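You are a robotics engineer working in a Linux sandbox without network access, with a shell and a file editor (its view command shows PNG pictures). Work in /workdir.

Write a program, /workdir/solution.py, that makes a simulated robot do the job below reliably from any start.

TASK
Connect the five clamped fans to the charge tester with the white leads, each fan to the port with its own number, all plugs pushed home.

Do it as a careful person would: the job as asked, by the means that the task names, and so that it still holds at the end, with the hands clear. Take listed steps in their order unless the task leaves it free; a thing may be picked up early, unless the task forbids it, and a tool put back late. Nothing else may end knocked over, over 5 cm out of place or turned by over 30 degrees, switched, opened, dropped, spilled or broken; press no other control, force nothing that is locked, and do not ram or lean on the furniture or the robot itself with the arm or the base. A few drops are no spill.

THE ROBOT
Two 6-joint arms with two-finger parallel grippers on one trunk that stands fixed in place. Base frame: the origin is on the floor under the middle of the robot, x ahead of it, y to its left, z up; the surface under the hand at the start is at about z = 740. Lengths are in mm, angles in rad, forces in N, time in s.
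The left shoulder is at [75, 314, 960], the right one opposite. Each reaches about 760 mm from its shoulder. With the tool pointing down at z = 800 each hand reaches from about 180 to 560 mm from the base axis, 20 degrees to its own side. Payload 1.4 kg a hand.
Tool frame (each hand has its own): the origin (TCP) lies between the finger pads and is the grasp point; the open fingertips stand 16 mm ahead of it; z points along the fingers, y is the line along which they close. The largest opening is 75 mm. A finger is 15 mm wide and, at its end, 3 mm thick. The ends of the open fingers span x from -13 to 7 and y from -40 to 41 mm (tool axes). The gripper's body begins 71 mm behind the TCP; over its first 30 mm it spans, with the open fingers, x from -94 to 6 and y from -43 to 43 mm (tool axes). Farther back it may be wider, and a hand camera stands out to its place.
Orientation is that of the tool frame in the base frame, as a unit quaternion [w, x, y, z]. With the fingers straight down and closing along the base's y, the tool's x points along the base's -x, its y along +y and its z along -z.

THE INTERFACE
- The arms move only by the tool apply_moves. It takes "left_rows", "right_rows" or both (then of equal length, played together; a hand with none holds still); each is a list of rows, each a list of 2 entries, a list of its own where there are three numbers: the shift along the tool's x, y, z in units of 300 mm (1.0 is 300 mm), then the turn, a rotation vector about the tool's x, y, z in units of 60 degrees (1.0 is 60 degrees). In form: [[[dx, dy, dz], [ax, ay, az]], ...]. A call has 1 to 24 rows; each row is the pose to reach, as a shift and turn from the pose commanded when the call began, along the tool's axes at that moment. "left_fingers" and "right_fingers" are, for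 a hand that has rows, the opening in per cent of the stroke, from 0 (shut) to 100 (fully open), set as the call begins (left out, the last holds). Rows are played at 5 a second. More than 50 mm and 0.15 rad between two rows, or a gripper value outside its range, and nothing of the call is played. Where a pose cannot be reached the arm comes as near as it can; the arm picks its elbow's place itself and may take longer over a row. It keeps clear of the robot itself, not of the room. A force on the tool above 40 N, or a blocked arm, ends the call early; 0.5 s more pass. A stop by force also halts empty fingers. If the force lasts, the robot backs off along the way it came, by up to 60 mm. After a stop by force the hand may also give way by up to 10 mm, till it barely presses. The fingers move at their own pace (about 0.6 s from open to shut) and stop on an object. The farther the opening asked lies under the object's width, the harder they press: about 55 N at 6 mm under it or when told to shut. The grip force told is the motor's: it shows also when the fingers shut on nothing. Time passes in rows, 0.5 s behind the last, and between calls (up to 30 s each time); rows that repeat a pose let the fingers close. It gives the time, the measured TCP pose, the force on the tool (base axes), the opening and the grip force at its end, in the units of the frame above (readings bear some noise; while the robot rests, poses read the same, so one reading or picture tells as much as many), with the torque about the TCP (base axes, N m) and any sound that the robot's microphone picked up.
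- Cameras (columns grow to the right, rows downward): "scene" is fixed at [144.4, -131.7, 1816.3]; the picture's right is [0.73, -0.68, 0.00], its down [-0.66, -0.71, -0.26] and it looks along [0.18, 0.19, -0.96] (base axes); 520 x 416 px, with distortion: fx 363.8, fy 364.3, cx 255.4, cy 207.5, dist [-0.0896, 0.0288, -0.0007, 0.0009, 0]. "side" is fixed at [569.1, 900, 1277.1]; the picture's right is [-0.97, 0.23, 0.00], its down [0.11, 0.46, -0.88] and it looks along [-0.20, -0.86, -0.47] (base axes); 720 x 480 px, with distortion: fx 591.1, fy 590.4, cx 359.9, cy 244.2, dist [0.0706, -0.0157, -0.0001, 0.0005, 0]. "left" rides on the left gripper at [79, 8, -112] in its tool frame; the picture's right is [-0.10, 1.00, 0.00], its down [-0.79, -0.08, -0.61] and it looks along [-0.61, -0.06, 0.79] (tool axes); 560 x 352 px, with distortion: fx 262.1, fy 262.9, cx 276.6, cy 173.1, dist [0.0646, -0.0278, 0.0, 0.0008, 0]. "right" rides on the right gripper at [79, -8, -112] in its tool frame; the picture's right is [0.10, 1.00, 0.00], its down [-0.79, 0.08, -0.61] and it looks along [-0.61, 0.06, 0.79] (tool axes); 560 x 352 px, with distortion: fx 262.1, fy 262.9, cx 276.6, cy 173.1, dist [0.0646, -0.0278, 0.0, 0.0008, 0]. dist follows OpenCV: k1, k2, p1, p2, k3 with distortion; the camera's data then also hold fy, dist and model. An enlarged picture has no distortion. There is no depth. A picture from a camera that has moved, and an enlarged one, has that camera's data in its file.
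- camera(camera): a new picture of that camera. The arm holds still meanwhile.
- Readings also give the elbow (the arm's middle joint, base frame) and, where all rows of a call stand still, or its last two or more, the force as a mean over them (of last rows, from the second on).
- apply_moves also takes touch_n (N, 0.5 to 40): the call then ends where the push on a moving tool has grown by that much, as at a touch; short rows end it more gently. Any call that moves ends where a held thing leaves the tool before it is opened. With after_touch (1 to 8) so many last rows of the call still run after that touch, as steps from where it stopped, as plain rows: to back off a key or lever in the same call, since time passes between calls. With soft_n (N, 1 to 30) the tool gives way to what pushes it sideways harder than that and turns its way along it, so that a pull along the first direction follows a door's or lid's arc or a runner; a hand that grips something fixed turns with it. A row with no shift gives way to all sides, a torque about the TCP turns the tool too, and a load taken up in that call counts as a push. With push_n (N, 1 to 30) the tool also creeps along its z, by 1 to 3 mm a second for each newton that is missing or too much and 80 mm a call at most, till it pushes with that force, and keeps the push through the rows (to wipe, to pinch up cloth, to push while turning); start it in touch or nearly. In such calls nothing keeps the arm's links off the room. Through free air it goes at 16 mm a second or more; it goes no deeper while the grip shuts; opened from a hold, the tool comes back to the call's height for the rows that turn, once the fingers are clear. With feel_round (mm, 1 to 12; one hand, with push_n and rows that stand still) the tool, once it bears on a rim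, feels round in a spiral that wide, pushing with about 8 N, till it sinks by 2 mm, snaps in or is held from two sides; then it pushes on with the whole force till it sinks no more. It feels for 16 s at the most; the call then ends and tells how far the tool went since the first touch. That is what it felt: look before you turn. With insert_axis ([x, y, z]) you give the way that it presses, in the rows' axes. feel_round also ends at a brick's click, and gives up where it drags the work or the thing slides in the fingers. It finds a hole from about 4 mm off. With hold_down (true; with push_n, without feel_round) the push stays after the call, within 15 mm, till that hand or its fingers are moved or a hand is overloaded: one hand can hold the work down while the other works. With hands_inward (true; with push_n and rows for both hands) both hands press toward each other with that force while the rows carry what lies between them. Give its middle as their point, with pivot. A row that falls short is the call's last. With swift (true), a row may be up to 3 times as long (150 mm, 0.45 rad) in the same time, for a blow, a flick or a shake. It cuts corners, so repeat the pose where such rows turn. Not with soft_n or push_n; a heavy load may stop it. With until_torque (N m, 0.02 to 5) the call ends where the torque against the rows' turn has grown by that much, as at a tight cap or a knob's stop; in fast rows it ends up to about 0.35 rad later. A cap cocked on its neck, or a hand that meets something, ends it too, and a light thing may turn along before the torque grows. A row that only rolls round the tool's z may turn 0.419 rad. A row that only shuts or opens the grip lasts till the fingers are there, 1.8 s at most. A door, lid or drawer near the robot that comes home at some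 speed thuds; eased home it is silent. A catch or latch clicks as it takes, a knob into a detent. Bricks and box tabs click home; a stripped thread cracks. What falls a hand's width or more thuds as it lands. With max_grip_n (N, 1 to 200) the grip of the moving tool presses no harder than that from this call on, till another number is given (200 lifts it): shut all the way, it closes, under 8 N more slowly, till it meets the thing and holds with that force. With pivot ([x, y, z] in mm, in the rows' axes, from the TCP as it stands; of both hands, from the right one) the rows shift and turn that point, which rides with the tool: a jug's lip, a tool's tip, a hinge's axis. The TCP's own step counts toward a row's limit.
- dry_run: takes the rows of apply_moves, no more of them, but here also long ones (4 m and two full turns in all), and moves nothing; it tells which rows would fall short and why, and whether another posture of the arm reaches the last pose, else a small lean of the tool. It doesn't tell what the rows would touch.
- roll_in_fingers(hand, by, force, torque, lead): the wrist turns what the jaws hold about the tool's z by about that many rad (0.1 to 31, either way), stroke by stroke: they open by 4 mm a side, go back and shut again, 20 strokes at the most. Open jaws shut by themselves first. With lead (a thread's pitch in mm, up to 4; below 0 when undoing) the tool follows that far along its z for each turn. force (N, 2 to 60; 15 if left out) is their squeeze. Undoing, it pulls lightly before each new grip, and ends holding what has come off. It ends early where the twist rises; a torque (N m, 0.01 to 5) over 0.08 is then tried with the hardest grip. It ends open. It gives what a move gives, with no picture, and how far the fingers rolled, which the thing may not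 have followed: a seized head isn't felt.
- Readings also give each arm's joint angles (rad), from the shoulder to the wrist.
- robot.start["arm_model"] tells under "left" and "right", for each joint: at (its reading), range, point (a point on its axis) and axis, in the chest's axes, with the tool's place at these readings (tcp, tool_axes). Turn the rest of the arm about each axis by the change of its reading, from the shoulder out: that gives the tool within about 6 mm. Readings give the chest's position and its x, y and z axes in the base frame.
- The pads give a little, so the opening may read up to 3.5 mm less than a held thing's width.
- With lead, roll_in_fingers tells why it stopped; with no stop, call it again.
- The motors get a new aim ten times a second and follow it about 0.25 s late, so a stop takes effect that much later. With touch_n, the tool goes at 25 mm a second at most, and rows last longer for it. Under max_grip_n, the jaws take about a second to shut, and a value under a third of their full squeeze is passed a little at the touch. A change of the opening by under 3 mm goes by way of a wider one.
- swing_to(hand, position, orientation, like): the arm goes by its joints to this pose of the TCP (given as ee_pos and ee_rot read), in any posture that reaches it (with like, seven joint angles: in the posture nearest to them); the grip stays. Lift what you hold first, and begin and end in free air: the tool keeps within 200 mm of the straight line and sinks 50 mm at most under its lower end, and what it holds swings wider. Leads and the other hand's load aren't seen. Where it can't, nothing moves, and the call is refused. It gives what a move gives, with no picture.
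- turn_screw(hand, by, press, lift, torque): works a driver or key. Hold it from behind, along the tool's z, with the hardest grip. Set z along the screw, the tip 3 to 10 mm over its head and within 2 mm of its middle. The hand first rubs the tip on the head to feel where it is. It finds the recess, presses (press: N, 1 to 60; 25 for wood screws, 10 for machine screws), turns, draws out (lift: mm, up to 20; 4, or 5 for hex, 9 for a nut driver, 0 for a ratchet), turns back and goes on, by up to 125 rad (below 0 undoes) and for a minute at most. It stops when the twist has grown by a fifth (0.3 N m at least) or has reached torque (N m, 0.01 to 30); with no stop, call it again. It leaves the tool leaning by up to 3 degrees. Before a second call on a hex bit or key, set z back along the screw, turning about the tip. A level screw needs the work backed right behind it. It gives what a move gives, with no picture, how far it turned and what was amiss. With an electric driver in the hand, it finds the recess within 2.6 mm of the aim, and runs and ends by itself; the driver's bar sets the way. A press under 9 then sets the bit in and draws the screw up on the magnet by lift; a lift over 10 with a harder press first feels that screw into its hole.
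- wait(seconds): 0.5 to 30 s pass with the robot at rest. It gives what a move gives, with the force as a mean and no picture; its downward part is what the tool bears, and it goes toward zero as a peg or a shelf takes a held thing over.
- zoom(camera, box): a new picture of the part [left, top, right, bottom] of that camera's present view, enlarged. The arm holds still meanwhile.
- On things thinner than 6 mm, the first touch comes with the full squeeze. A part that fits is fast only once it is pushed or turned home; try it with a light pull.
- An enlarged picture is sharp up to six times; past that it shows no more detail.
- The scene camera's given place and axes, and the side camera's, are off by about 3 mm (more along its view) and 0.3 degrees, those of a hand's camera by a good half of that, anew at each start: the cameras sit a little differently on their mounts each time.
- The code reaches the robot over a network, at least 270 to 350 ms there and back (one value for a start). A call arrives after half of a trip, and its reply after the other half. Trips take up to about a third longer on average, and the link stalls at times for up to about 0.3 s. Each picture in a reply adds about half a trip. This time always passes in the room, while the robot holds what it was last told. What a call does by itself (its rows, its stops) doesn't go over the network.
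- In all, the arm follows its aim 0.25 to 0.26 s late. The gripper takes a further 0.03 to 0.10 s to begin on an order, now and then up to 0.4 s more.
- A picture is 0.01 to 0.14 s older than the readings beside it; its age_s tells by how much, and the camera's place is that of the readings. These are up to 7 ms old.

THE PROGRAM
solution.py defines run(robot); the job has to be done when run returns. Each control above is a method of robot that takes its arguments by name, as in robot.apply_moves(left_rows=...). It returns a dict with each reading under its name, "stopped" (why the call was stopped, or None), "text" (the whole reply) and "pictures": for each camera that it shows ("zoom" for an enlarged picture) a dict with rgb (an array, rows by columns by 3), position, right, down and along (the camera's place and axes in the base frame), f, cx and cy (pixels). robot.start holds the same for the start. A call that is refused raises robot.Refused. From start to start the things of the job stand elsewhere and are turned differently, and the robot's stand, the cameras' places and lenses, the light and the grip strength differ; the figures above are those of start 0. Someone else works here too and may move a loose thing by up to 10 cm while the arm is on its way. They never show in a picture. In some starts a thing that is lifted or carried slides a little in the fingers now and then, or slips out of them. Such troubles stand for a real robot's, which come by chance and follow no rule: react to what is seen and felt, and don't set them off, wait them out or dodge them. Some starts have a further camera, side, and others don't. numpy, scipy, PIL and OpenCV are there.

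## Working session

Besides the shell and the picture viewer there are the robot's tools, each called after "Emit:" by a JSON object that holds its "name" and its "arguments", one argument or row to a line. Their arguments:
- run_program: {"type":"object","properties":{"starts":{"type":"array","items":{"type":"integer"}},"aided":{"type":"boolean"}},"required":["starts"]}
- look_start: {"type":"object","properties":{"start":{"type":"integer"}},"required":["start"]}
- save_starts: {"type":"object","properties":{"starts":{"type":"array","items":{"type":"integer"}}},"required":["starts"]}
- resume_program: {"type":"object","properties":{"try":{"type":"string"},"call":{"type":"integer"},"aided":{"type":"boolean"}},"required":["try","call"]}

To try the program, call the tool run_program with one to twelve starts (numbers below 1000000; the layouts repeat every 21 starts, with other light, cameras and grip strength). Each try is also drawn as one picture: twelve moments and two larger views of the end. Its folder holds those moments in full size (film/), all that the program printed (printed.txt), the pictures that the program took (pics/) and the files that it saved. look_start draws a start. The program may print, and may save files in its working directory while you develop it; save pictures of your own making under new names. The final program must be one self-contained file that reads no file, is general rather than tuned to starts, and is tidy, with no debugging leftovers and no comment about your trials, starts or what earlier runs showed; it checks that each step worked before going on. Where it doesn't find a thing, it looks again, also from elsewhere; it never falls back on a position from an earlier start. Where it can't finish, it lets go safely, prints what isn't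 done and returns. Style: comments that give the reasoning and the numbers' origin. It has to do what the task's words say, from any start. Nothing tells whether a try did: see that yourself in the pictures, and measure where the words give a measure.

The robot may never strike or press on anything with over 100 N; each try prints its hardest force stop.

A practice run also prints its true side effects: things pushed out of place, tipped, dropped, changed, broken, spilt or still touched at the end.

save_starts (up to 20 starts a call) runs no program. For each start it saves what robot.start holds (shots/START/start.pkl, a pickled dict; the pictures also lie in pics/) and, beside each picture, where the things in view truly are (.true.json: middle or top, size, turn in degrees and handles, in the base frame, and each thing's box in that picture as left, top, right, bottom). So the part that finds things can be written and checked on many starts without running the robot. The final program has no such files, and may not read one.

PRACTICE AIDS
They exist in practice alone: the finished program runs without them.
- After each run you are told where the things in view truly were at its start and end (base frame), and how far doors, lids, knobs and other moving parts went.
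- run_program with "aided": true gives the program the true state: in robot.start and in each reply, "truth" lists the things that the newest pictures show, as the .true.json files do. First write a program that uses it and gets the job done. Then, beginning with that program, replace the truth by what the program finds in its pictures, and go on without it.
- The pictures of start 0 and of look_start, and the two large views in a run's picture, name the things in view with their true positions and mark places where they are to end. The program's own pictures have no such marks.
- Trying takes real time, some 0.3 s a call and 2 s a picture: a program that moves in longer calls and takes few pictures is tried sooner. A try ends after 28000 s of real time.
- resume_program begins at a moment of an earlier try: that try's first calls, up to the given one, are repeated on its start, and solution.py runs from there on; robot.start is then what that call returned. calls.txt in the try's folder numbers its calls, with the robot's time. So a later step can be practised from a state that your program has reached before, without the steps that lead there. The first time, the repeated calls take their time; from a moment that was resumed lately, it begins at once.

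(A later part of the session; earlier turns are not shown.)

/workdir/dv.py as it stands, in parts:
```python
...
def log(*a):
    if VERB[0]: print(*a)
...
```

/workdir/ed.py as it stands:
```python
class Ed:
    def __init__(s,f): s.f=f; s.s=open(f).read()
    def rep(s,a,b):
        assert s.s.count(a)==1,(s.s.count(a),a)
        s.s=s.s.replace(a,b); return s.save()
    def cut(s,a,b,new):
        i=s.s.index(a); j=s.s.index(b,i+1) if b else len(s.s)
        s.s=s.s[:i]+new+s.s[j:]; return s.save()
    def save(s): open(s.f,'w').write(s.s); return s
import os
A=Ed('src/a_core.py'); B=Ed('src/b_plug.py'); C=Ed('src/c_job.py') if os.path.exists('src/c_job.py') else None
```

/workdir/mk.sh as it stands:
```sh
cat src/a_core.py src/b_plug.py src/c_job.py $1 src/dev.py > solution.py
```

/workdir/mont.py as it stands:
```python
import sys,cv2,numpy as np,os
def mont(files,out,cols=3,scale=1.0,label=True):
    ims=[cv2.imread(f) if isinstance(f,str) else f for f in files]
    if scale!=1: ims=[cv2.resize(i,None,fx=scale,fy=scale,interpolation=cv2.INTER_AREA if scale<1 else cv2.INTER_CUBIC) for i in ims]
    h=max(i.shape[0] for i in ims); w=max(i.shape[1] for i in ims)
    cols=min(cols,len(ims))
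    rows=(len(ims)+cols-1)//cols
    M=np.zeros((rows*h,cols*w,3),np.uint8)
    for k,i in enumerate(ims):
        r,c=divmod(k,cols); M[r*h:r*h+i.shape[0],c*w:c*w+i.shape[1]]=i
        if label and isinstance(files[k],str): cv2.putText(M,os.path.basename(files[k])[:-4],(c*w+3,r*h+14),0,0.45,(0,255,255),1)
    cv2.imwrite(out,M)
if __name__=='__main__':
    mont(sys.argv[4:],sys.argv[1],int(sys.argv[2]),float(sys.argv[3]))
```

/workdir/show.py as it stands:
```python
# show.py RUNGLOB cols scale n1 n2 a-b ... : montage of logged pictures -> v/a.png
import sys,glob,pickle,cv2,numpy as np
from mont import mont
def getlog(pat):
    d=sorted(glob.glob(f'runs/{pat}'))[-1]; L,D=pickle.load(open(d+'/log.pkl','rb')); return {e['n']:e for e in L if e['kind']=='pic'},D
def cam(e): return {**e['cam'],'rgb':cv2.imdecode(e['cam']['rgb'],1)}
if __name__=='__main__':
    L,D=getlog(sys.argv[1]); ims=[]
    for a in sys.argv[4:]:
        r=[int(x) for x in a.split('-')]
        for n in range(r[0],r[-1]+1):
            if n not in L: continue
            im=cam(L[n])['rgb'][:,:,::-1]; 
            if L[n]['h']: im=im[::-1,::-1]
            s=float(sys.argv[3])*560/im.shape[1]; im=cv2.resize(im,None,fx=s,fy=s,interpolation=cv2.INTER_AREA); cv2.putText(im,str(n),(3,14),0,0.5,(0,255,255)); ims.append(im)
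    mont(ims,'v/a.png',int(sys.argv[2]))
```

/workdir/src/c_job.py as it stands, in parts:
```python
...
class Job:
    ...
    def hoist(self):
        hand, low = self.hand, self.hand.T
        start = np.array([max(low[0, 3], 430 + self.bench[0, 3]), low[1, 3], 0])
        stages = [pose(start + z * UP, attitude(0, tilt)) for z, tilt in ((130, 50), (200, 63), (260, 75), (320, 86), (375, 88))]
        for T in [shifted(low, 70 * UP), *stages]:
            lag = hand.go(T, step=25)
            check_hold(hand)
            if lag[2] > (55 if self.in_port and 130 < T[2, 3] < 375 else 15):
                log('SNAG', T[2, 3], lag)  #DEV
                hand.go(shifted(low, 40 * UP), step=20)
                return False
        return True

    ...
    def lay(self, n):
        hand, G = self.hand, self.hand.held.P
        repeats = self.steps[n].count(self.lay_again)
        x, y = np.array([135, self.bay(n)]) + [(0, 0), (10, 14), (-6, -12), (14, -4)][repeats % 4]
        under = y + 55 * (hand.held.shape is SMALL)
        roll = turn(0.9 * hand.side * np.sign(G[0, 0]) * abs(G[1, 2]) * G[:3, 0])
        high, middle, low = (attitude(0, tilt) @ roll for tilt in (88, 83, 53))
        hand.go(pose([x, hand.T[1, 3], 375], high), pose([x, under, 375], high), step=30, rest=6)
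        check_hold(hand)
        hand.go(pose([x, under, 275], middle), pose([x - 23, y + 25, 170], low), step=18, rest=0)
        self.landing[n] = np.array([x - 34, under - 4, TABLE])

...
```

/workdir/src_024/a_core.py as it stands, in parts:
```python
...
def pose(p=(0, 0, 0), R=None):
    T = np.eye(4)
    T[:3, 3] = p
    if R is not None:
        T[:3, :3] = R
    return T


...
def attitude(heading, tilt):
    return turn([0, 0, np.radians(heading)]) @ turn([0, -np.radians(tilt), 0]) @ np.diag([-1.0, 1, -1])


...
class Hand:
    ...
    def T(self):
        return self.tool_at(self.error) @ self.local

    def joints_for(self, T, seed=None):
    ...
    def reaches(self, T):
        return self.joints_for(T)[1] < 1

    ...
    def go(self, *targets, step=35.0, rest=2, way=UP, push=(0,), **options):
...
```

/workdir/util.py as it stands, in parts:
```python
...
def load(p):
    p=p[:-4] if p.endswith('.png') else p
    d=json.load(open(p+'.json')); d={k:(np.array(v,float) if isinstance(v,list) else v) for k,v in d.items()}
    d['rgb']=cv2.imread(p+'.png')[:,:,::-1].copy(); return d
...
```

View /workdir/v/a.png

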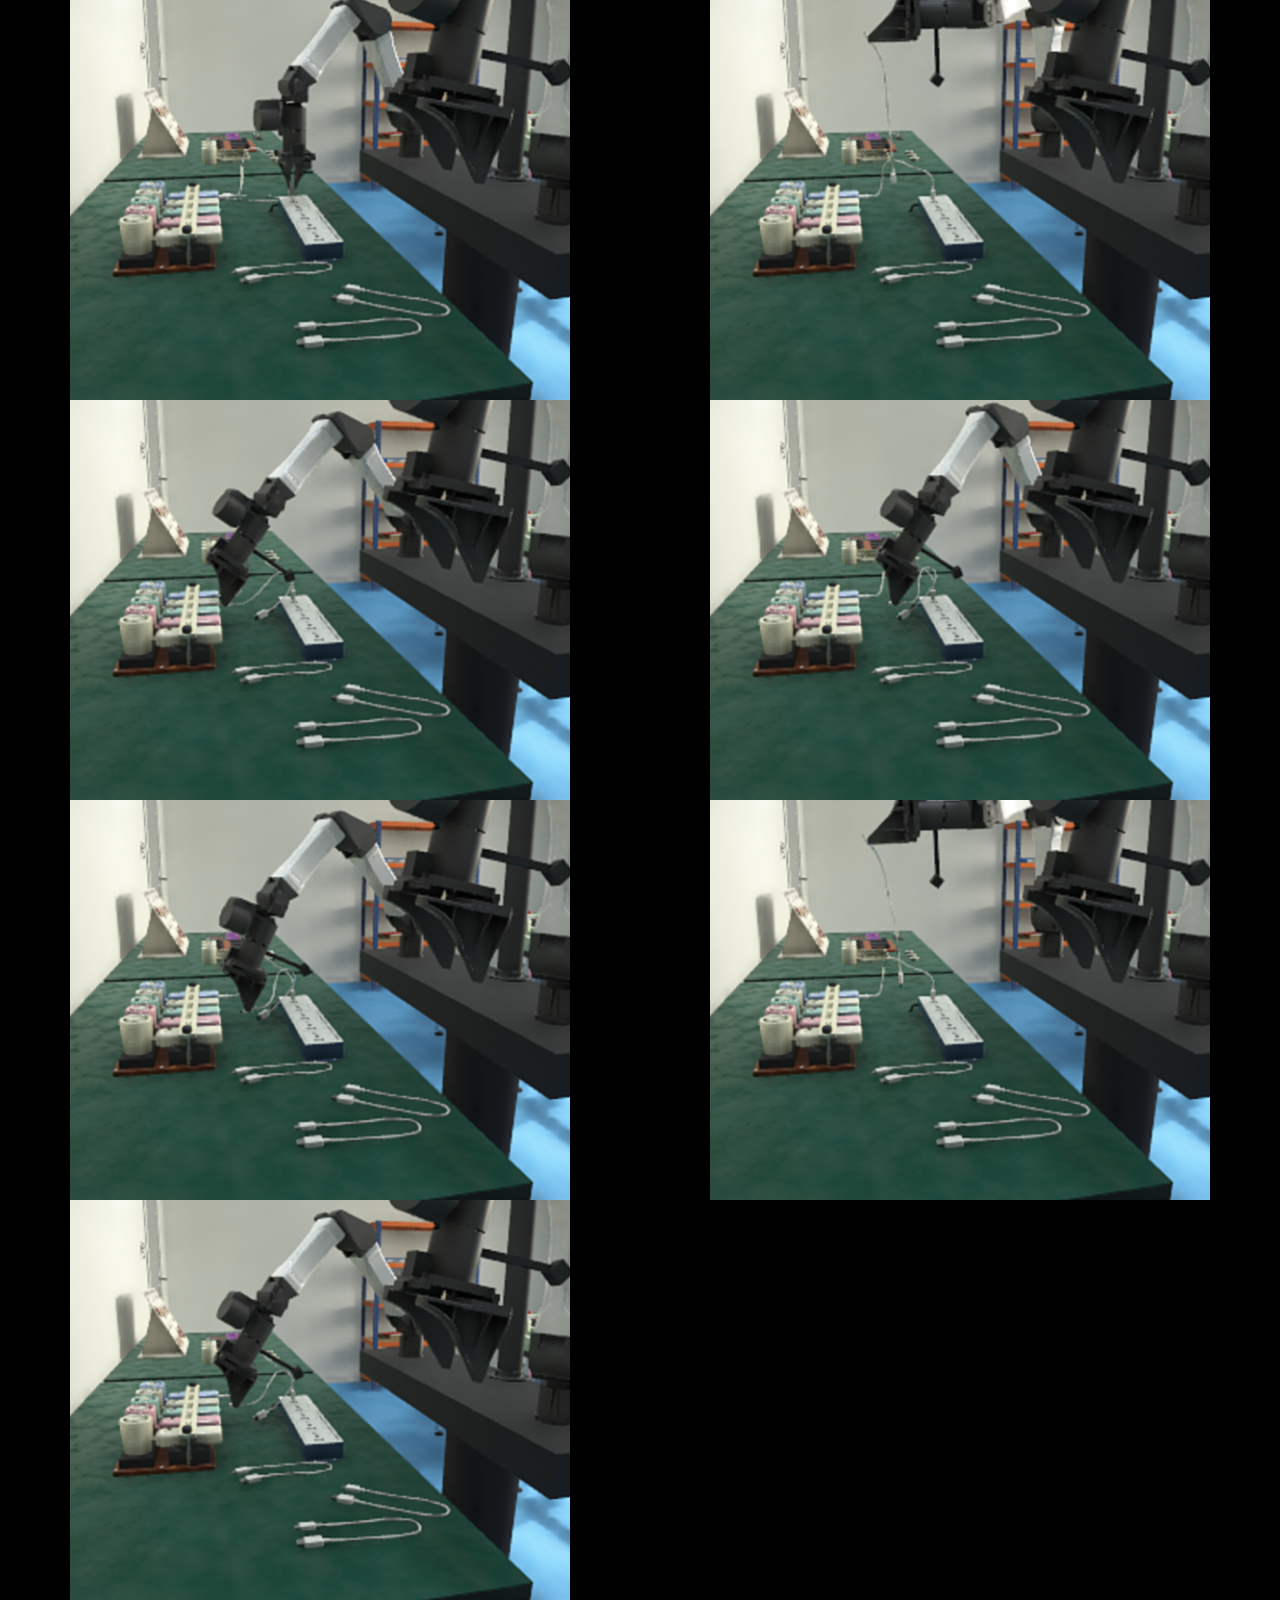

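```bash
cd /workdir && cat dv.py; cat src/a_core.py
```

```text
import glob,pickle,sys
for f in ['src/a_core.py']+sorted(glob.glob('src/[bc]_*.py')): exec(compile(open(f).read(),f,'exec'))
from show import getlog,cam
from mont import mont
np.set_printoptions(precision=2,suppress=True,linewidth=200)
VERB=[0]
def log(*a):
    if VERB[0]: print(*a)
def dev_found(view,found): view.found=sorted(found,key=lambda f:-f[0])
def mkview(e):
    v=View(cam(e)); v.T=e['T']; v.lens=e['lens']; v.opening=e['w']; return v
def drawfit(v,fitted,size=200,mm=26,text=None):
    model,r,ok,good,P=fitted; uv=v.pixel(apply(P,model[:,:3])); c=v.pixel(P[:3,3]); half=mm*v.scale(P[:3,3]); s=size/2/half
    im=cv2.warpAffine(v.rgb[:,:,::-1].copy(),np.array([[s,0,size/2-s*c[0]],[0,s,size/2-s*c[1]]]),(size,size),flags=cv2.INTER_CUBIC)
    for u,g in zip(uv,good): cv2.circle(im,tuple(np.round((u-c)*s+size/2).astype(int)),1,(255,0,0) if g else (0,0,255),-1)
    im=im[::-1,::-1].copy()
    if text: cv2.putText(im,text,(3,12),0,0.4,(0,255,255))
    return im
import itertools
from contextlib import suppress

import cv2
import numpy as np
from numpy.linalg import inv, norm
from scipy import ndimage as ndi
from scipy.spatial.transform import Rotation

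TABLE = -35.5
PITCH = 70.0
TESTER = [[-43, -178, -40], [30.5, 178, 0]]
FIXTURE = [[[194, -191, -40], [380, 191, -25]], [[200, -176, -40], [370, 176, 8]], [[178, -162, 0], [310, 162, 32]],
           [[224, -190, -30], [252, 190, 50]], [[295, -172, 0], [362, 172, 58]]]
CORD = [[30, -168, -40], [56, -161, -15]]
SOLIDS = np.array([TESTER, CORD] + FIXTURE, float)
UP = np.array([0.0, 0, 1])


def turn(v):
    return cv2.Rodrigues(np.asarray(v, float))[0]


def rotvec(R):
    return Rotation.from_matrix(R).as_rotvec()


def pose(p=(0, 0, 0), R=None):
    T = np.eye(4)
    T[:3, 3] = p
    if R is not None:
        T[:3, :3] = R
    return T


def apply(T, P):
    return np.asarray(P, float) @ T[:3, :3].T + T[:3, 3]


def shifted(T, d):
    return pose(T[:3, 3] + d, T[:3, :3])


def to_step(T):
    return np.r_[T[:3, 3], rotvec(T[:3, :3])]


def from_step(d):
    return pose(d[:3], turn(d[3:]))


def between(A, B, t):
    return pose(A[:3, 3] * (1 - t) + B[:3, 3] * t, A[:3, :3] @ turn(t * rotvec(A[:3, :3].T @ B[:3, :3])))


def attitude(heading, tilt):
    return turn([0, 0, np.radians(heading)]) @ turn([0, -np.radians(tilt), 0]) @ np.diag([-1.0, 1, -1])


def placed(point, R, at):
    return pose(np.asarray(at, float) - R @ point, R)


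def heading_of(P):
    return np.degrees(np.arctan2(P[1, 0], P[0, 0]))


def corners(box):
    return np.array([[x, y, z] for x in box[:, 0] for y in box[:, 1] for z in box[:, 2]])


def distance_to(boxes, P):
    return np.maximum(boxes[:, 0] - P[:, None], P[:, None] - boxes[:, 1]).max(2).min(1)


def out_of_sight(eye, P):
    t = (SOLIDS - eye) / (P - eye + 1e-9)[:, None, None]
    enter, leave = t.min(2).max(2), t.max(2).min(2)
    return ((enter < leave) & (enter < 0.98) & (leave > 0)).any(1)


def outside(outline, uv):
    hull = cv2.convexHull(outline.astype(np.float32))[:, 0]
    sides = np.roll(hull, -1, 0) - hull
    normals = np.c_[sides[:, 1], -sides[:, 0]] / (norm(sides, axis=1)[:, None] + 1e-9)
    return ((uv[:, None] - hull) * normals).sum(2).max(1)


class View:
    def __init__(self, c):
        self.rgb = np.ascontiguousarray(c['rgb'])
        self.f = np.array([c['f'], c.get('fy', c['f'])])
        self.c = np.array([c['cx'], c['cy']])
        self.dist = np.array(c.get('dist', np.zeros(5)), float)
        axes = np.array([c['right'], c['down'], c['along']]).T
        self.told = pose(c['position'], Rotation.from_matrix(axes).as_matrix())
        self.T, self.lens, self.opening = self.told, None, None
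        self.h, self.w = self.rgb.shape[:2]
        self.gray = self.rgb.astype(np.float32) @ np.float32([.5, .25, .25])

    def project(self, X):
        z = np.maximum(X[..., 2], 1.0)
        x, y = np.clip(X[..., 0] / z, -1.5, 1.5), np.clip(X[..., 1] / z, -1.1, 1.1)
        k1, k2, p1, p2, k3 = self.dist
        r = x * x + y * y
        g = 1 + r * (k1 + r * (k2 + r * k3))
        return np.stack([x * g + 2 * p1 * x * y + p2 * (r + 2 * x * x),
                         y * g + p1 * (r + 2 * y * y) + 2 * p2 * x * y], -1) * self.f + self.c

    def pixel(self, P):
        return self.project(apply(inv(self.T), P))

    def rays(self, uv):
        K = np.array([[self.f[0], 0, self.c[0]], [0, self.f[1], self.c[1]], [0, 0, 1]])
        n = cv2.undistortPoints(np.array(uv, float).reshape(-1, 1, 2), K, self.dist).reshape(-1, 2)
        return np.c_[n, np.ones(len(n))]

    def on_level(self, uv, z):
        rays = self.rays(uv) @ self.T[:3, :3].T
        return self.T[:3, 3] + rays * (z - self.T[2, 3]) / np.minimum(rays[:, 2:], -0.01)

    def scale(self, P):
        return self.f[0] / np.maximum(apply(inv(self.T), P)[..., 2], 1)

    def hidden(self, X):
        reach = norm(X, axis=1)[:, None, None]
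        way = apply(self.lens, X[:, None] / reach * (np.minimum(reach, 170) - np.arange(0, 110, 2.0)[:, None]))
        rail = (way[..., 2] < -70) & (way[..., 0] < 27) & (np.abs(way[..., 1]) < 58)
        return (rail | in_fingers(way, self.opening, 0.4)).any(1) | out_of_sight(self.T[:3, 3], apply(self.T, X))

    def inside(self, uv, margin=0):
        return ((uv[..., 0] >= margin) & (uv[..., 0] <= self.w - 1 - margin)
                & (uv[..., 1] >= margin) & (uv[..., 1] <= self.h - 1 - margin))


def sample(image, uv):
    uv = uv.astype(np.float32)
    return cv2.remap(image, uv[..., 0], uv[..., 1], cv2.INTER_LINEAR, borderMode=cv2.BORDER_REPLICATE)


def edge(a, b, light, kind=1, step=4.0):
    a, b = np.array(a, float), np.array(b, float)
    count = max(2, int(norm(b - a) / step) + 1)
    return [np.r_[a + (b - a) * t, (b - a) / norm(b - a), light, kind] for t in np.linspace(0, 1, count)]


def tester_edges():
    M = []
    for y in PITCH * np.arange(-2, 3):
        for s in (-1, 1):
            M += edge([s * 25.15, y - 24, 0], [s * 25.15, y + 24, 0], [s, 0, 0], 0)
            M += edge([-19, y + s * 30.3, 0], [19, y + s * 30.3, 0], [0, s, 0], 0)
    M += edge([30.5, -172, 0], [30.5, 172, 0], [-1, 0, 0], 1, 8) + edge([-43, -172, 0], [-43, 172, 0], [1, 0, 0], 1, 8)
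    for s in (-1, 1):
        M += edge([-38, s * 178, 0], [26, s * 178, 0], [0, -s, 0], 1, 6)
    return np.array(M)


def socket_edges():
    M = []
    for y in PITCH * np.arange(-2, 3):
        c = SOCKET + [0, y, 0]
        for s in (-1, 1):
            M += edge(c + [0, -4.2, s * 1.8], c + [0, 4.2, s * 1.8], [0, 0, s], 1, 0.6)
            M += edge(c + [0, s * 5, -1.2], c + [0, s * 5, 1.2], [0, s, 0], 1, 0.3)
    return np.array(M)


def finger_edges():
    M = []
    for s in (-1, 1):
        heel, toe = HEEL + [0, s * 37.45, 0], TOE + [0, s * 37.45, 0]
        front, back = np.array([-.667, 0, -.745]), np.array([0, s * .18, -1])
        M += edge(heel - [2, 0, 0], toe + [2, 0, 0], [0, -s, 0], 1, 1)
        M += edge(toe + 2 * front, toe + 16 * front, [0, -s, 0], 1, 1)
        M += edge(heel + [0, s * 2.84, 0] + 4 * back, heel + [0, s * 2.84, 0] + 25 * back, [0, s, 0], 1, 1)
    return np.array(M)


def in_fingers(P, opening, margin=0.0):
    back, out = HEEL[2] - P[..., 2], np.abs(P[..., 1]) - opening / 2
    return ((back > -margin) & (out > -margin) & (out < margin + np.maximum(2.84 + .18 * back, .55 * back - 7))
            & (P[..., 0] < HEEL[0] + margin) & (P[..., 0] > TOE[0] - .9 * back - margin))


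HEEL = np.array([6.1, 0, 14.6])
TOE = np.array([-4.8, 0, 14.6])
FINGER_EDGES = finger_edges()
SOCKET = np.array([178.6, 0, 16.1])
TESTER_EDGES = tester_edges()
SOCKET_EDGES = socket_edges()
BENCH_EDGES = np.vstack([TESTER_EDGES, SOCKET_EDGES])


def find_edges(view, T, model, reach):
    X = apply(T, model[:, :3])
    uv = view.project(X)
    along = view.project(X + model[:, 3:6] @ T[:3, :3].T) - uv
    light = view.project(X + model[:, 6:9] @ T[:3, :3].T) - uv
    n = np.c_[-along[:, 1], along[:, 0]] / (norm(along, axis=1)[:, None] + 1e-9)
    n *= np.sign((n * light).sum(1))[:, None]
    at = np.arange(-reach - 3, reach + 3.01, 0.5)
    P = np.log(sample(view.gray, uv[:, None] + at[None, :, None] * n[:, None]) + 300) * 400
    smooth = ndi.gaussian_filter1d(P, 2, axis=1)
    dip = np.minimum(np.roll(smooth, 5, 1), np.roll(smooth, -5, 1)) - smooth
    line = ndi.gaussian_filter1d(P, 2.5, axis=1, order=2, truncate=6) * 20 * (ndi.maximum_filter1d(dip, 5, axis=1) > 2.5)
    rise = ndi.gaussian_filter1d(P, 2, axis=1, order=1) * 2
    S, at = np.where(model[:, 9:10] == 0, line, rise)[:, 5:-5], at[5:-5]
    peak = (S[:, 1:-1] > S[:, :-2]) & (S[:, 1:-1] >= S[:, 2:]) & (S[:, 1:-1] > 5)
    k = np.argmax(peak * np.sqrt(np.abs(S[:, 1:-1])) * np.exp(-(at[1:-1] / reach) ** 2), 1) + 1
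    i = np.arange(len(model))
    d = at[k] + np.clip(0.25 * (S[i, k - 1] - S[i, k + 1]) / (S[i, k - 1] - 2 * S[i, k] + S[i, k + 1] - 1e-6), -.5, .5)
    return uv + n * d[:, None], n, peak.any(1) & view.inside(uv, 3) & (X[:, 2] > 20)


def edge_errors(view, X, seen, n, ok, reach):
    uv = view.project(X)
    r = ((seen - uv) * n).sum(1)
    slope = np.stack([((view.project(X + e * 0.01) - uv) * n).sum(1) * 100 for e in np.eye(3)], 1)
    return r, slope, ok / (1 + (r / (reach * 0.25)) ** 2) ** 2


def fit_camera(view, start, prior, info, model, reaches):
    T = start
    for reach in reaches:
        seen, n, ok = find_edges(view, inv(T), model, reach)
        for _ in range(5):
            X = apply(inv(T), model[:, :3])
            r, G, w = edge_errors(view, X, seen, n, ok, reach)
            J = -np.c_[G, np.cross(X, G)]
            H = 3 * J.T @ (J * w[:, None])
            T = T @ from_step(np.linalg.solve(H + info, 3 * J.T @ (w * r) + info @ to_step(inv(T) @ prior)))
    return T, H, ok & (np.abs(r) < 0.8)


def match_tester(view, T, span, angles):
    res = 1.5
    m = int(span / res)
    X, Y = np.meshgrid(np.arange(-45 - m, 38 + m) * res, np.arange(-134 - m, 135 + m) * res, indexing='ij')
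    x, y = X[m:-m, m:-m], Y[m:-m, m:-m]
    u = (y + PITCH / 2) % PITCH - PITCH / 2
    face = ((x > -43) & (x < 30.5) & (abs(y) < 178)).astype(np.float32)
    face *= ~((abs(x) < 3.2) & (abs(u) < 7)) & (np.hypot(x, u + 20) > 3.3)
    face *= 1 - 0.5 * ((abs(x) < 9) & (abs(u - 20.5) < 6.5))
    face *= 1 - 0.3 * (abs(np.maximum(abs(x) - 25.15, abs(u) - 30.3)) < 0.8)

    def band(a):
        return cv2.GaussianBlur(a, (0, 0), 1.2) - 0.85 * cv2.GaussianBlur(a, (0, 0), 6)

    face, found = band(face), []
    for a in np.radians(angles):
        centre = np.array([0, np.clip(T[1, 3], -140, 140), 0])
        D = pose(centre) @ pose(R=turn([0, 0, a])) @ pose(-centre)
        uv = view.project(apply(inv(T) @ D, np.stack([X, Y, 0 * X], -1)))
        S = cv2.matchTemplate(band(sample(view.gray, uv)) * view.inside(uv), face, cv2.TM_CCOEFF_NORMED)
        _, score, _, (j, i) = cv2.minMaxLoc(S)
        found.append((score, inv(D @ pose([(i - m) * res, (j - m) * res, 0])) @ T))
    return max(found, key=lambda f: f[0])


JOINTS = [0, 1, 3, 4, 5, 6]
STICK = np.array([6.5, 24, 13, 12, 10.5, 9.5]) / 1000
SAG = np.array([0.0, 4, 2, 0, 0, 0]) / 1000
STIFF = np.array([80.0, 80, 80, 10, 10, 10]) * 1000
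WRIST_LAG = np.array([0, 0, 0, 0.6, 0.6, 0.6])
PLAY = 0.0025
SCATTER = np.diag([0.5] * 3 + [0.003] * 3) ** 2


class Trouble(Exception):
    pass


class Stopped(Trouble):
    pass


class Hand:
    def __init__(self, robot, name, base):
        self.robot, self.name, self.base = robot, name, base
        self.side = 1 if name == 'left' else -1
        start = robot.start
        m, chest = start['arm_model'][name], np.array(start['chest position'])
        self.zero = np.array(m['at'])[JOINTS]
        self.limits = np.array(m['range'])[JOINTS] + [0.01, -0.01]
        self.limits[2] = 0.56, 2.85
        self.points = np.array(m['point'])[JOINTS] + chest
        self.axes = np.array(m['axis'])[JOINTS]
        self.axes /= norm(self.axes, axis=1)[:, None]
        self.rest = pose(np.array(m['tcp']) + chest, Rotation.from_matrix(np.array(m['tool_axes']).T).as_matrix())
        self.camera = View(start['pictures'][name])
        self.mount = inv(self.rest) @ self.camera.told
        self.q, self.slack = self.zero.copy(), np.zeros(6)
        self.sag = SAG.copy()
        self.aim, self.held, self.heard, self.pops = self.rest, None, '', 0
        self.forget()
        self.read(start)

    def forget(self):
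        self.error = np.r_[np.zeros(16), 1.25, .1, .2, .4, 1.15, .8]
        self.doubt = np.diag(np.r_[.012, .012, .02, .045, .035, .06, 12, 15, 3, .005, [1.9] * 3, [.003] * 3, [.3] * 6] ** 2)
        self.local, self.calibrated = np.eye(4), False

    def forward(self, q):
        T, points, axes = np.eye(4), [], []
        for point, axis, angle in zip(self.points, self.axes, q - self.zero):
            points.append(apply(T, point))
            axes.append(T[:3, :3] @ axis)
            R = turn(axis * angle)
            T = T @ pose(point - R @ point, R)
        T = T @ self.rest
        axes = np.array(axes)
        return T, np.vstack([np.cross(axes, T[:3, 3] - points).T, axes.T])

    def inverse(self, T, q, margin=0.0, offset=0.0, lever=200):
        low, high = self.limits[:, 0] + margin, self.limits[:, 1] - margin
        for _ in range(40):
            at, J = self.forward(q + offset)
            e = np.r_[T[:3, 3] - at[:3, 3], lever * rotvec(T[:3, :3] @ at[:3, :3].T)]
            J[3:] *= lever
            damping = (5 + 3 * norm(e)) * np.eye(6)
            d = np.linalg.solve(J.T @ J + damping, J.T @ e)
            J = J * ~((q <= low) & (d < 0) | (q >= high) & (d > 0))
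            d = np.linalg.solve(J.T @ J + damping, J.T @ e)
            q = np.clip(q + d * 0.3 / max(0.3, np.abs(d).max()), low, high)
            if np.abs(d).max() < 5e-5:
                break
        return q, norm(e)

    def stand(self, error):
        return pose(error[6:9], turn([0, 0, error[9]])) @ self.base

    def tool_at(self, error):
        return self.stand(error) @ self.forward(self.q + error[:6] + error[16:] * self.slack)[0]

    def lens(self, error):
        return pose(error[10:13]) @ self.mount @ pose(R=turn(error[13:16]))

    @property
    def T(self):
        return self.tool_at(self.error) @ self.local

    def joints_for(self, T, seed=None):
        T = inv(self.stand(self.error)) @ T @ inv(self.local)
        if seed is None:
            way = T[:3, 3] - self.points[0]
            seed = np.array([-np.arctan2(way[1], way[0]), 0.6, 1.6, 0.7, 1.57, 0])
        q, miss = self.inverse(T, seed, 0.04, self.error[:6])
        if miss > 1:
            q = self.inverse(T, q, 0.04, self.error[:6], 20)[0]
        return q, miss

    def reaches(self, T):
        return self.joints_for(T)[1] < 1

    def track(self, q):
        self.slack = np.clip(self.slack - (q - self.q), -PLAY, PLAY)
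        self.q = q

    def read(self, reply):
        n = self.name
        q = np.array(reply[n + '_joint angles'])[JOINTS]
        at, J = self.forward(q)
        J = J[:3]
        self.track(q + J.T @ np.linalg.solve(J @ J.T + 1e4 * np.eye(3), reply[n + '_ee_pos'] - at[:3, 3]))
        self.width, self.force, self.reply = reply[n + '_width'], np.array(reply[n + '_ft_force']), reply

    def look(self, at=None, size=70):
        lens = self.lens(self.error)
        if at is None:
            reply = self.robot.camera(camera=self.name)
            view = View(reply['pictures'][self.name])
        else:
            full = self.camera
            full.T, frame = self.T @ lens, np.array([full.w, full.h])
            half = np.clip(size * full.scale(at), full.h / 6, full.h - 2) / full.h * frame / 2
            middle = np.clip(full.pixel(at), half, frame - half)
            reply = self.robot.zoom(camera=self.name, box=[int(b) for b in np.r_[middle - half, middle + half]])
            view = View(reply['pictures']['zoom'])
        self.track(self.inverse(view.told @ inv(self.mount), self.q, -0.3)[0])
        view.T, view.lens, view.opening = self.T @ lens, lens, self.width
        dev_pic(self, view, reply)  #DEV
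        return view

    def predict(self, camera):
        prior = camera(self.error)
        return prior, np.array([to_step(inv(prior) @ camera(self.error + e * 1e-4)) * 1e4 for e in np.eye(22)]).T

    def absorb(self, A, spread, d, H):
        K = self.doubt @ A.T @ inv(spread)
        self.error = self.error + K @ d
        self.doubt = self.doubt - K @ (spread - inv(H + inv(spread))) @ K.T

    def learn_fingers(self):
        view = self.look(apply(self.T, [0, 0, 4]), 68)
        prior, A = self.predict(self.lens)
        spread = A @ self.doubt @ A.T + SCATTER / 25
        T, H, ok = fit_camera(view, prior, prior, inv(spread), FINGER_EDGES, (25, 18, 12, 8, 5, 3, 3))
        log('fingers', self.name, ok.mean(), to_step(inv(prior) @ T)[:3])  #DEV
        if ok.mean() < 0.6:
            return False
        self.absorb(A, spread, to_step(inv(prior) @ T), H)
        self.local = np.eye(4)
        return True

    def visible(self, view, model):
        X = apply(inv(view.T), model[:, :3])
        shown = view.inside(view.project(X)) & (X[:, 2] > 20)
        shown[shown] = ~view.hidden(X[shown])
        if self.held:
            held = view.project(apply(inv(view.lens) @ self.held.P, self.held.shape.points))
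            shown &= outside(held, view.project(X)) > view.f[0] / 87
        return model[shown]

    def learn(self, view, model=BENCH_EDGES, free=True, least=60):
        prior, A = self.predict(lambda error: self.tool_at(error) @ self.lens(error))
        spread = A @ self.doubt @ A.T + SCATTER
        lever = np.array([[1, 0, 0, 0, 200, 0], [0, 1, 0, -200, 0, 0], [0, 0, 0, 0, 0, 100]])
        unsure = 0 if self.calibrated else np.sqrt(np.trace(lever @ spread @ lever.T))
        believed, scale, fits = view.T, view.f[0] / 260, []
        for draw in [np.zeros(6), *np.random.default_rng(0).multivariate_normal(np.zeros(6), 2 * spread, 14)]:
            view.T = believed @ from_step(draw)
            if unsure > 3:
                view.T = match_tester(view, view.T, min(75, 5 * unsure), np.arange(-14, 15, 2))[1]
            shown = self.visible(view, model)
            if len(shown) < least:
                continue
            T, H, ok = fit_camera(view, view.T, prior, inv(spread), shown, (8 * scale, 5 * scale, 3 * scale, 2 + scale / 2, 2))
            d = to_step(inv(prior) @ T)
            log('learn', self.name, ok.sum(), len(ok), unsure, d[:3], np.degrees(d[3:]), 'chi', d @ inv(spread) @ d) if not draw.any() else 0  #DEV
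            glare = sample(view.gray, view.project(apply(inv(T), shown[None, :, :3])))[0] > 240
            share = ok.sum() / max(1, (ok | ~glare | (shown[:, 9] == 1)).sum())
            if ok.sum() >= least and share > (0.72 if unsure > 10 else 0.55) and d @ inv(spread) @ d < (80 if free else 200):
                fits.append((ok.sum(), share, T, H))
                log('learn+', self.name, ok.sum(), len(ok), unsure, d[:3], np.degrees(d[3:]), 'chi', d @ inv(spread) @ d) if draw.any() and ok.sum() >= max(f[0] for f in fits) else 0  #DEV
                if ok.mean() > (0.7 if self.calibrated else 0.9):
                    break
        view.T = believed
        if not fits:
            return 0.0
        _, share, view.T, H = max(fits, key=lambda fit: fit[0])
        if free:
            self.absorb(A, spread, to_step(inv(prior) @ view.T), H)
        self.local = inv(self.tool_at(self.error)) @ view.T @ inv(self.lens(self.error))
        return share

    def play(self, aims, fingers=None, **options):
        poses, last = [], self.aim
        for T in aims:
            d = to_step(inv(last) @ T)
            count = int(max(1, np.ceil(norm(d[:3]) / 48), np.ceil(norm(d[3:]) / 0.14)))
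            poses += [between(last, T, (i + 1) / count) for i in range(count)]
            last = T
        self.heard = ''
        for i in range(0, len(poses), 24):
            steps = [to_step(inv(self.aim) @ T) for T in poses[i:i + 24]]
            options[self.name + '_rows'] = [[(d[:3] / 300).tolist(), (d[3:] / (np.pi / 3)).tolist()] for d in steps]
            if fingers is not None:
                options[self.name + '_fingers'] = float(np.clip(fingers / 0.75, 0, 100))
            self.read(self.robot.apply_moves(**options))
            self.aim = poses[i:i + 24][-1]
            self.heard += self.reply['text']
            self.pops += self.reply['text'].count('pop')
            dev_move(self)  #DEV
            if self.reply['stopped'] or 'out of reach' in self.reply['text']:
                why = self.reply['stopped'] or 'a pose was out of reach'
                self.regain_aim()
                raise Stopped(why)

    def regain_aim(self):
        position, (w, x, y, z), like = (self.reply[self.name + key] for key in ('_ee_pos', '_ee_rot', '_joint angles'))
        self.aim = pose(position, Rotation.from_quat([x, y, z, w]).as_matrix())
        for shift in ([0, 0, 0], [0, 0, 8], [10, 0, 8], [-10, 0, 8], [0, 0, 30]):
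            T = shifted(self.aim, shift)
            try:
                self.read(self.robot.swing_to(hand=self.name, position=T[:3, 3].tolist(), orientation=[w, x, y, z], like=like))
            except self.robot.Refused as why:
                log('NOTE swing', why)  #DEV
                continue
            dev_move(self)  #DEV
            if not self.reply['stopped']:
                self.aim = T
                return

    def go(self, *targets, step=35.0, rest=2, way=UP, push=(0,), **options):
        poses = [self.T, *targets]
        gaps = [to_step(inv(A) @ B) for A, B in zip(poses, targets)]
        marks = np.cumsum([0] + [max(norm(d[:3]), 320 * norm(d[3:]), 1e-3) for d in gaps])
        stops, pace = [marks[-1]], min(step, 1.2)
        while stops[-1] > pace:
            stops.append(max(stops[-1] - pace, marks[marks < stops[-1]][-1]))
            pace = min(step, pace * 1.9)
        q, slack, path, aims = self.q + self.error[16:] * self.slack, self.slack, [], []
        pull = np.clip((self.inverse(self.aim, self.q)[0] - self.q + self.sag) / STICK, -1, 1)
        for s in stops[::-1]:
            i = min(np.searchsorted(marks, s), len(targets))
            new, miss = self.joints_for(between(poses[i - 1], poses[i], (s - marks[i - 1]) / (marks[i] - marks[i - 1])), q)
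            pull = np.clip(pull + (new - q) / 0.0015, -1, 1)
            slack = np.clip(slack - (new - q) * 2, -PLAY, PLAY)
            q, J = new, self.forward(new)[1]
            lead = (pull * STICK - self.sag) * [1, 0.3 + abs(J[2, 1]) / 610, 1, 1, 1, 1]
            bend = J[:3].T @ way / STIFF
            path.append(q - self.error[16:] * slack)
            aims.append(path[-1] + lead + push[0] * bend)
        for aim, ahead in zip(aims, np.diff(path, axis=0)):
            aim += ahead * WRIST_LAG
        aims += [path[-1] + lead + force * bend for force in [*push[1:]] + [push[-1]] * rest]
        self.play([self.forward(np.clip(aim, *self.limits.T))[0] for aim in aims], **options)
        if not any(push) and len(path) > 3 and self.T[2, 3] > 0:
            moving = np.abs(path[-1] - path[-4]) > 0.004
            self.sag[1:3] -= 0.08 * (np.clip(path[-1] - self.q, -0.005, 0.005) * moving)[1:3]
            LOG.append(dict(kind='go', h=self.name, d=path[-1] - path[-4], short=path[-1] - self.q, sag=self.sag.copy(), lever=J[2, 1], step=step, rest=rest))  #DEV
        last = targets[-1]  #DEV
        log('go', self.name[0], last[:3, 3], 'err', self.T[:3, 3] - last[:3, 3], np.degrees(rotvec(self.T[:3, :3] @ last[:3, :3].T)), 'F', self.force, 'w', self.width, 'miss %.0f' % miss if miss > 1 else '')  #DEV
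        return J[:3] @ (path[-1] - self.q)

    def travel(self, *targets, height=110, **options):
        way = [shifted(T, max(0, height - T[2, 3]) * UP) for T in (self.T, targets[0])]
        here, there = self.joints_for(way[0], self.q)[0], self.joints_for(way[1])[0]
        if abs(here[5] - there[5]) > 1.5:
            way.insert(1, self.stand(self.error) @ self.forward((here + there) / 2)[0])
        self.go(*way, *targets, **options)

    def grip(self, opening, squeeze=200, rows=3):
        self.play([self.aim] * rows, fingers=opening, max_grip_n=squeeze)
```

```bash
cd /workdir && ls shots | head -30; cat > t12.py <<'E'
from dv import *
import os
res=[]
for run in sorted(glob.glob('runs/02[457]_*')):
    L,D=pickle.load(open(run+'/log.pkl','rb'))
    res.append((run[5:],D['B'][:3,3]))
B=np.array([b for _,b in res]); print(B.min(0),B.max(0))
class R: start=pickle.load(open('shots/0/start.pkl','rb'))
for bx in (B[:,0].min(),B[:,0].max()):
  h=Hand(R,'right',pose([bx,0,-775.5]))
  for z,tilt in ((375,88),(430,88),(480,88),(480,95),(520,95)):
    print(bx,z,tilt,[ (y,int(h.joints_for(pose([x,y,z],attitude(0,tilt)))[1])) for x in (135,) for y in (-600,-450,-300,-150,0,70,150,250)], [int(h.joints_for(pose([max(50,430+bx),y,z],attitude(0,tilt)))[1]) for y in (-600,-450,-300,-150)])
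E
python3 t12.py
```

```text
0
1
10
11
12
13
14
15
16
17
18
19
2
3
4
5
6
7
8
9
[-448.5  -94.5 -775.5] [-333.    90.  -775.5]
-448.5 375 88 [(-600, 0), (-450, 0), (-300, 0), (-150, 0), (0, 0), (70, 0), (150, 23), (250, 80)] [0, 0, 0, 0]
-448.5 430 88 [(-600, 0), (-450, 0), (-300, 0), (-150, 0), (0, 0), (70, 5), (150, 42), (250, 97)] [0, 0, 0, 0]
-448.5 480 88 [(-600, 2), (-450, 0), (-300, 0), (-150, 0), (0, 1), (70, 26), (150, 61), (250, 115)] [0, 0, 0, 0]
-448.5 480 95 [(-600, 0), (-450, 0), (-300, 0), (-150, 0), (0, 0), (70, 11), (150, 49), (250, 106)] [0, 0, 0, 0]
-448.5 520 95 [(-600, 4), (-450, 0), (-300, 0), (-150, 0), (0, 4), (70, 29), (150, 66), (250, 121)] [0, 0, 0, 0]
-332.9999999999999 375 88 [(-600, 0), (-450, 0), (-300, 0), (-150, 0), (0, 0), (70, 0), (150, 0), (250, 39)] [0, 0, 0, 0]
-332.9999999999999 430 88 [(-600, 0), (-450, 0), (-300, 0), (-150, 0), (0, 0), (70, 0), (150, 4), (250, 57)] [0, 0, 0, 0]
-332.9999999999999 480 88 [(-600, 0), (-450, 0), (-300, 0), (-150, 0), (0, 0), (70, 0), (150, 23), (250, 75)] [0, 0, 0, 0]
-332.9999999999999 480 95 [(-600, 0), (-450, 0), (-300, 0), (-150, 0), (0, 0), (70, 0), (150, 8), (250, 64)] [0, 0, 0, 0]
-332.9999999999999 520 95 [(-600, 0), (-450, 0), (-300, 0), (-150, 0), (0, 0), (70, 0), (150, 25), (250, 80)] [0, 0, 0, 0]
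```

```bash
cd /workdir && cp -r src src_027 && python3 - <<'E'
from ed import *
C.rep("((130, 50), (200, 63), (260, 75), (320, 86), (375, 88))]","((130, 50), (200, 63), (260, 75), (320, 86), (375, 88), (425, 88), (480, 88))]")
C.rep("""        hand.go(pose([x, hand.T[1, 3], 375], high), pose([x, under, 375], high), step=30, rest=6)
""","""        top = next((z for z in range(480, 375, -15) if hand.reaches(pose([x, under, z], high))), 380)
        hand.go(pose([x, hand.T[1, 3], 480], high), pose([x, under, top], high), pose([x, under, 375], high), step=30, rest=6)
""")
E
sh mk.sh
```

```text
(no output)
```

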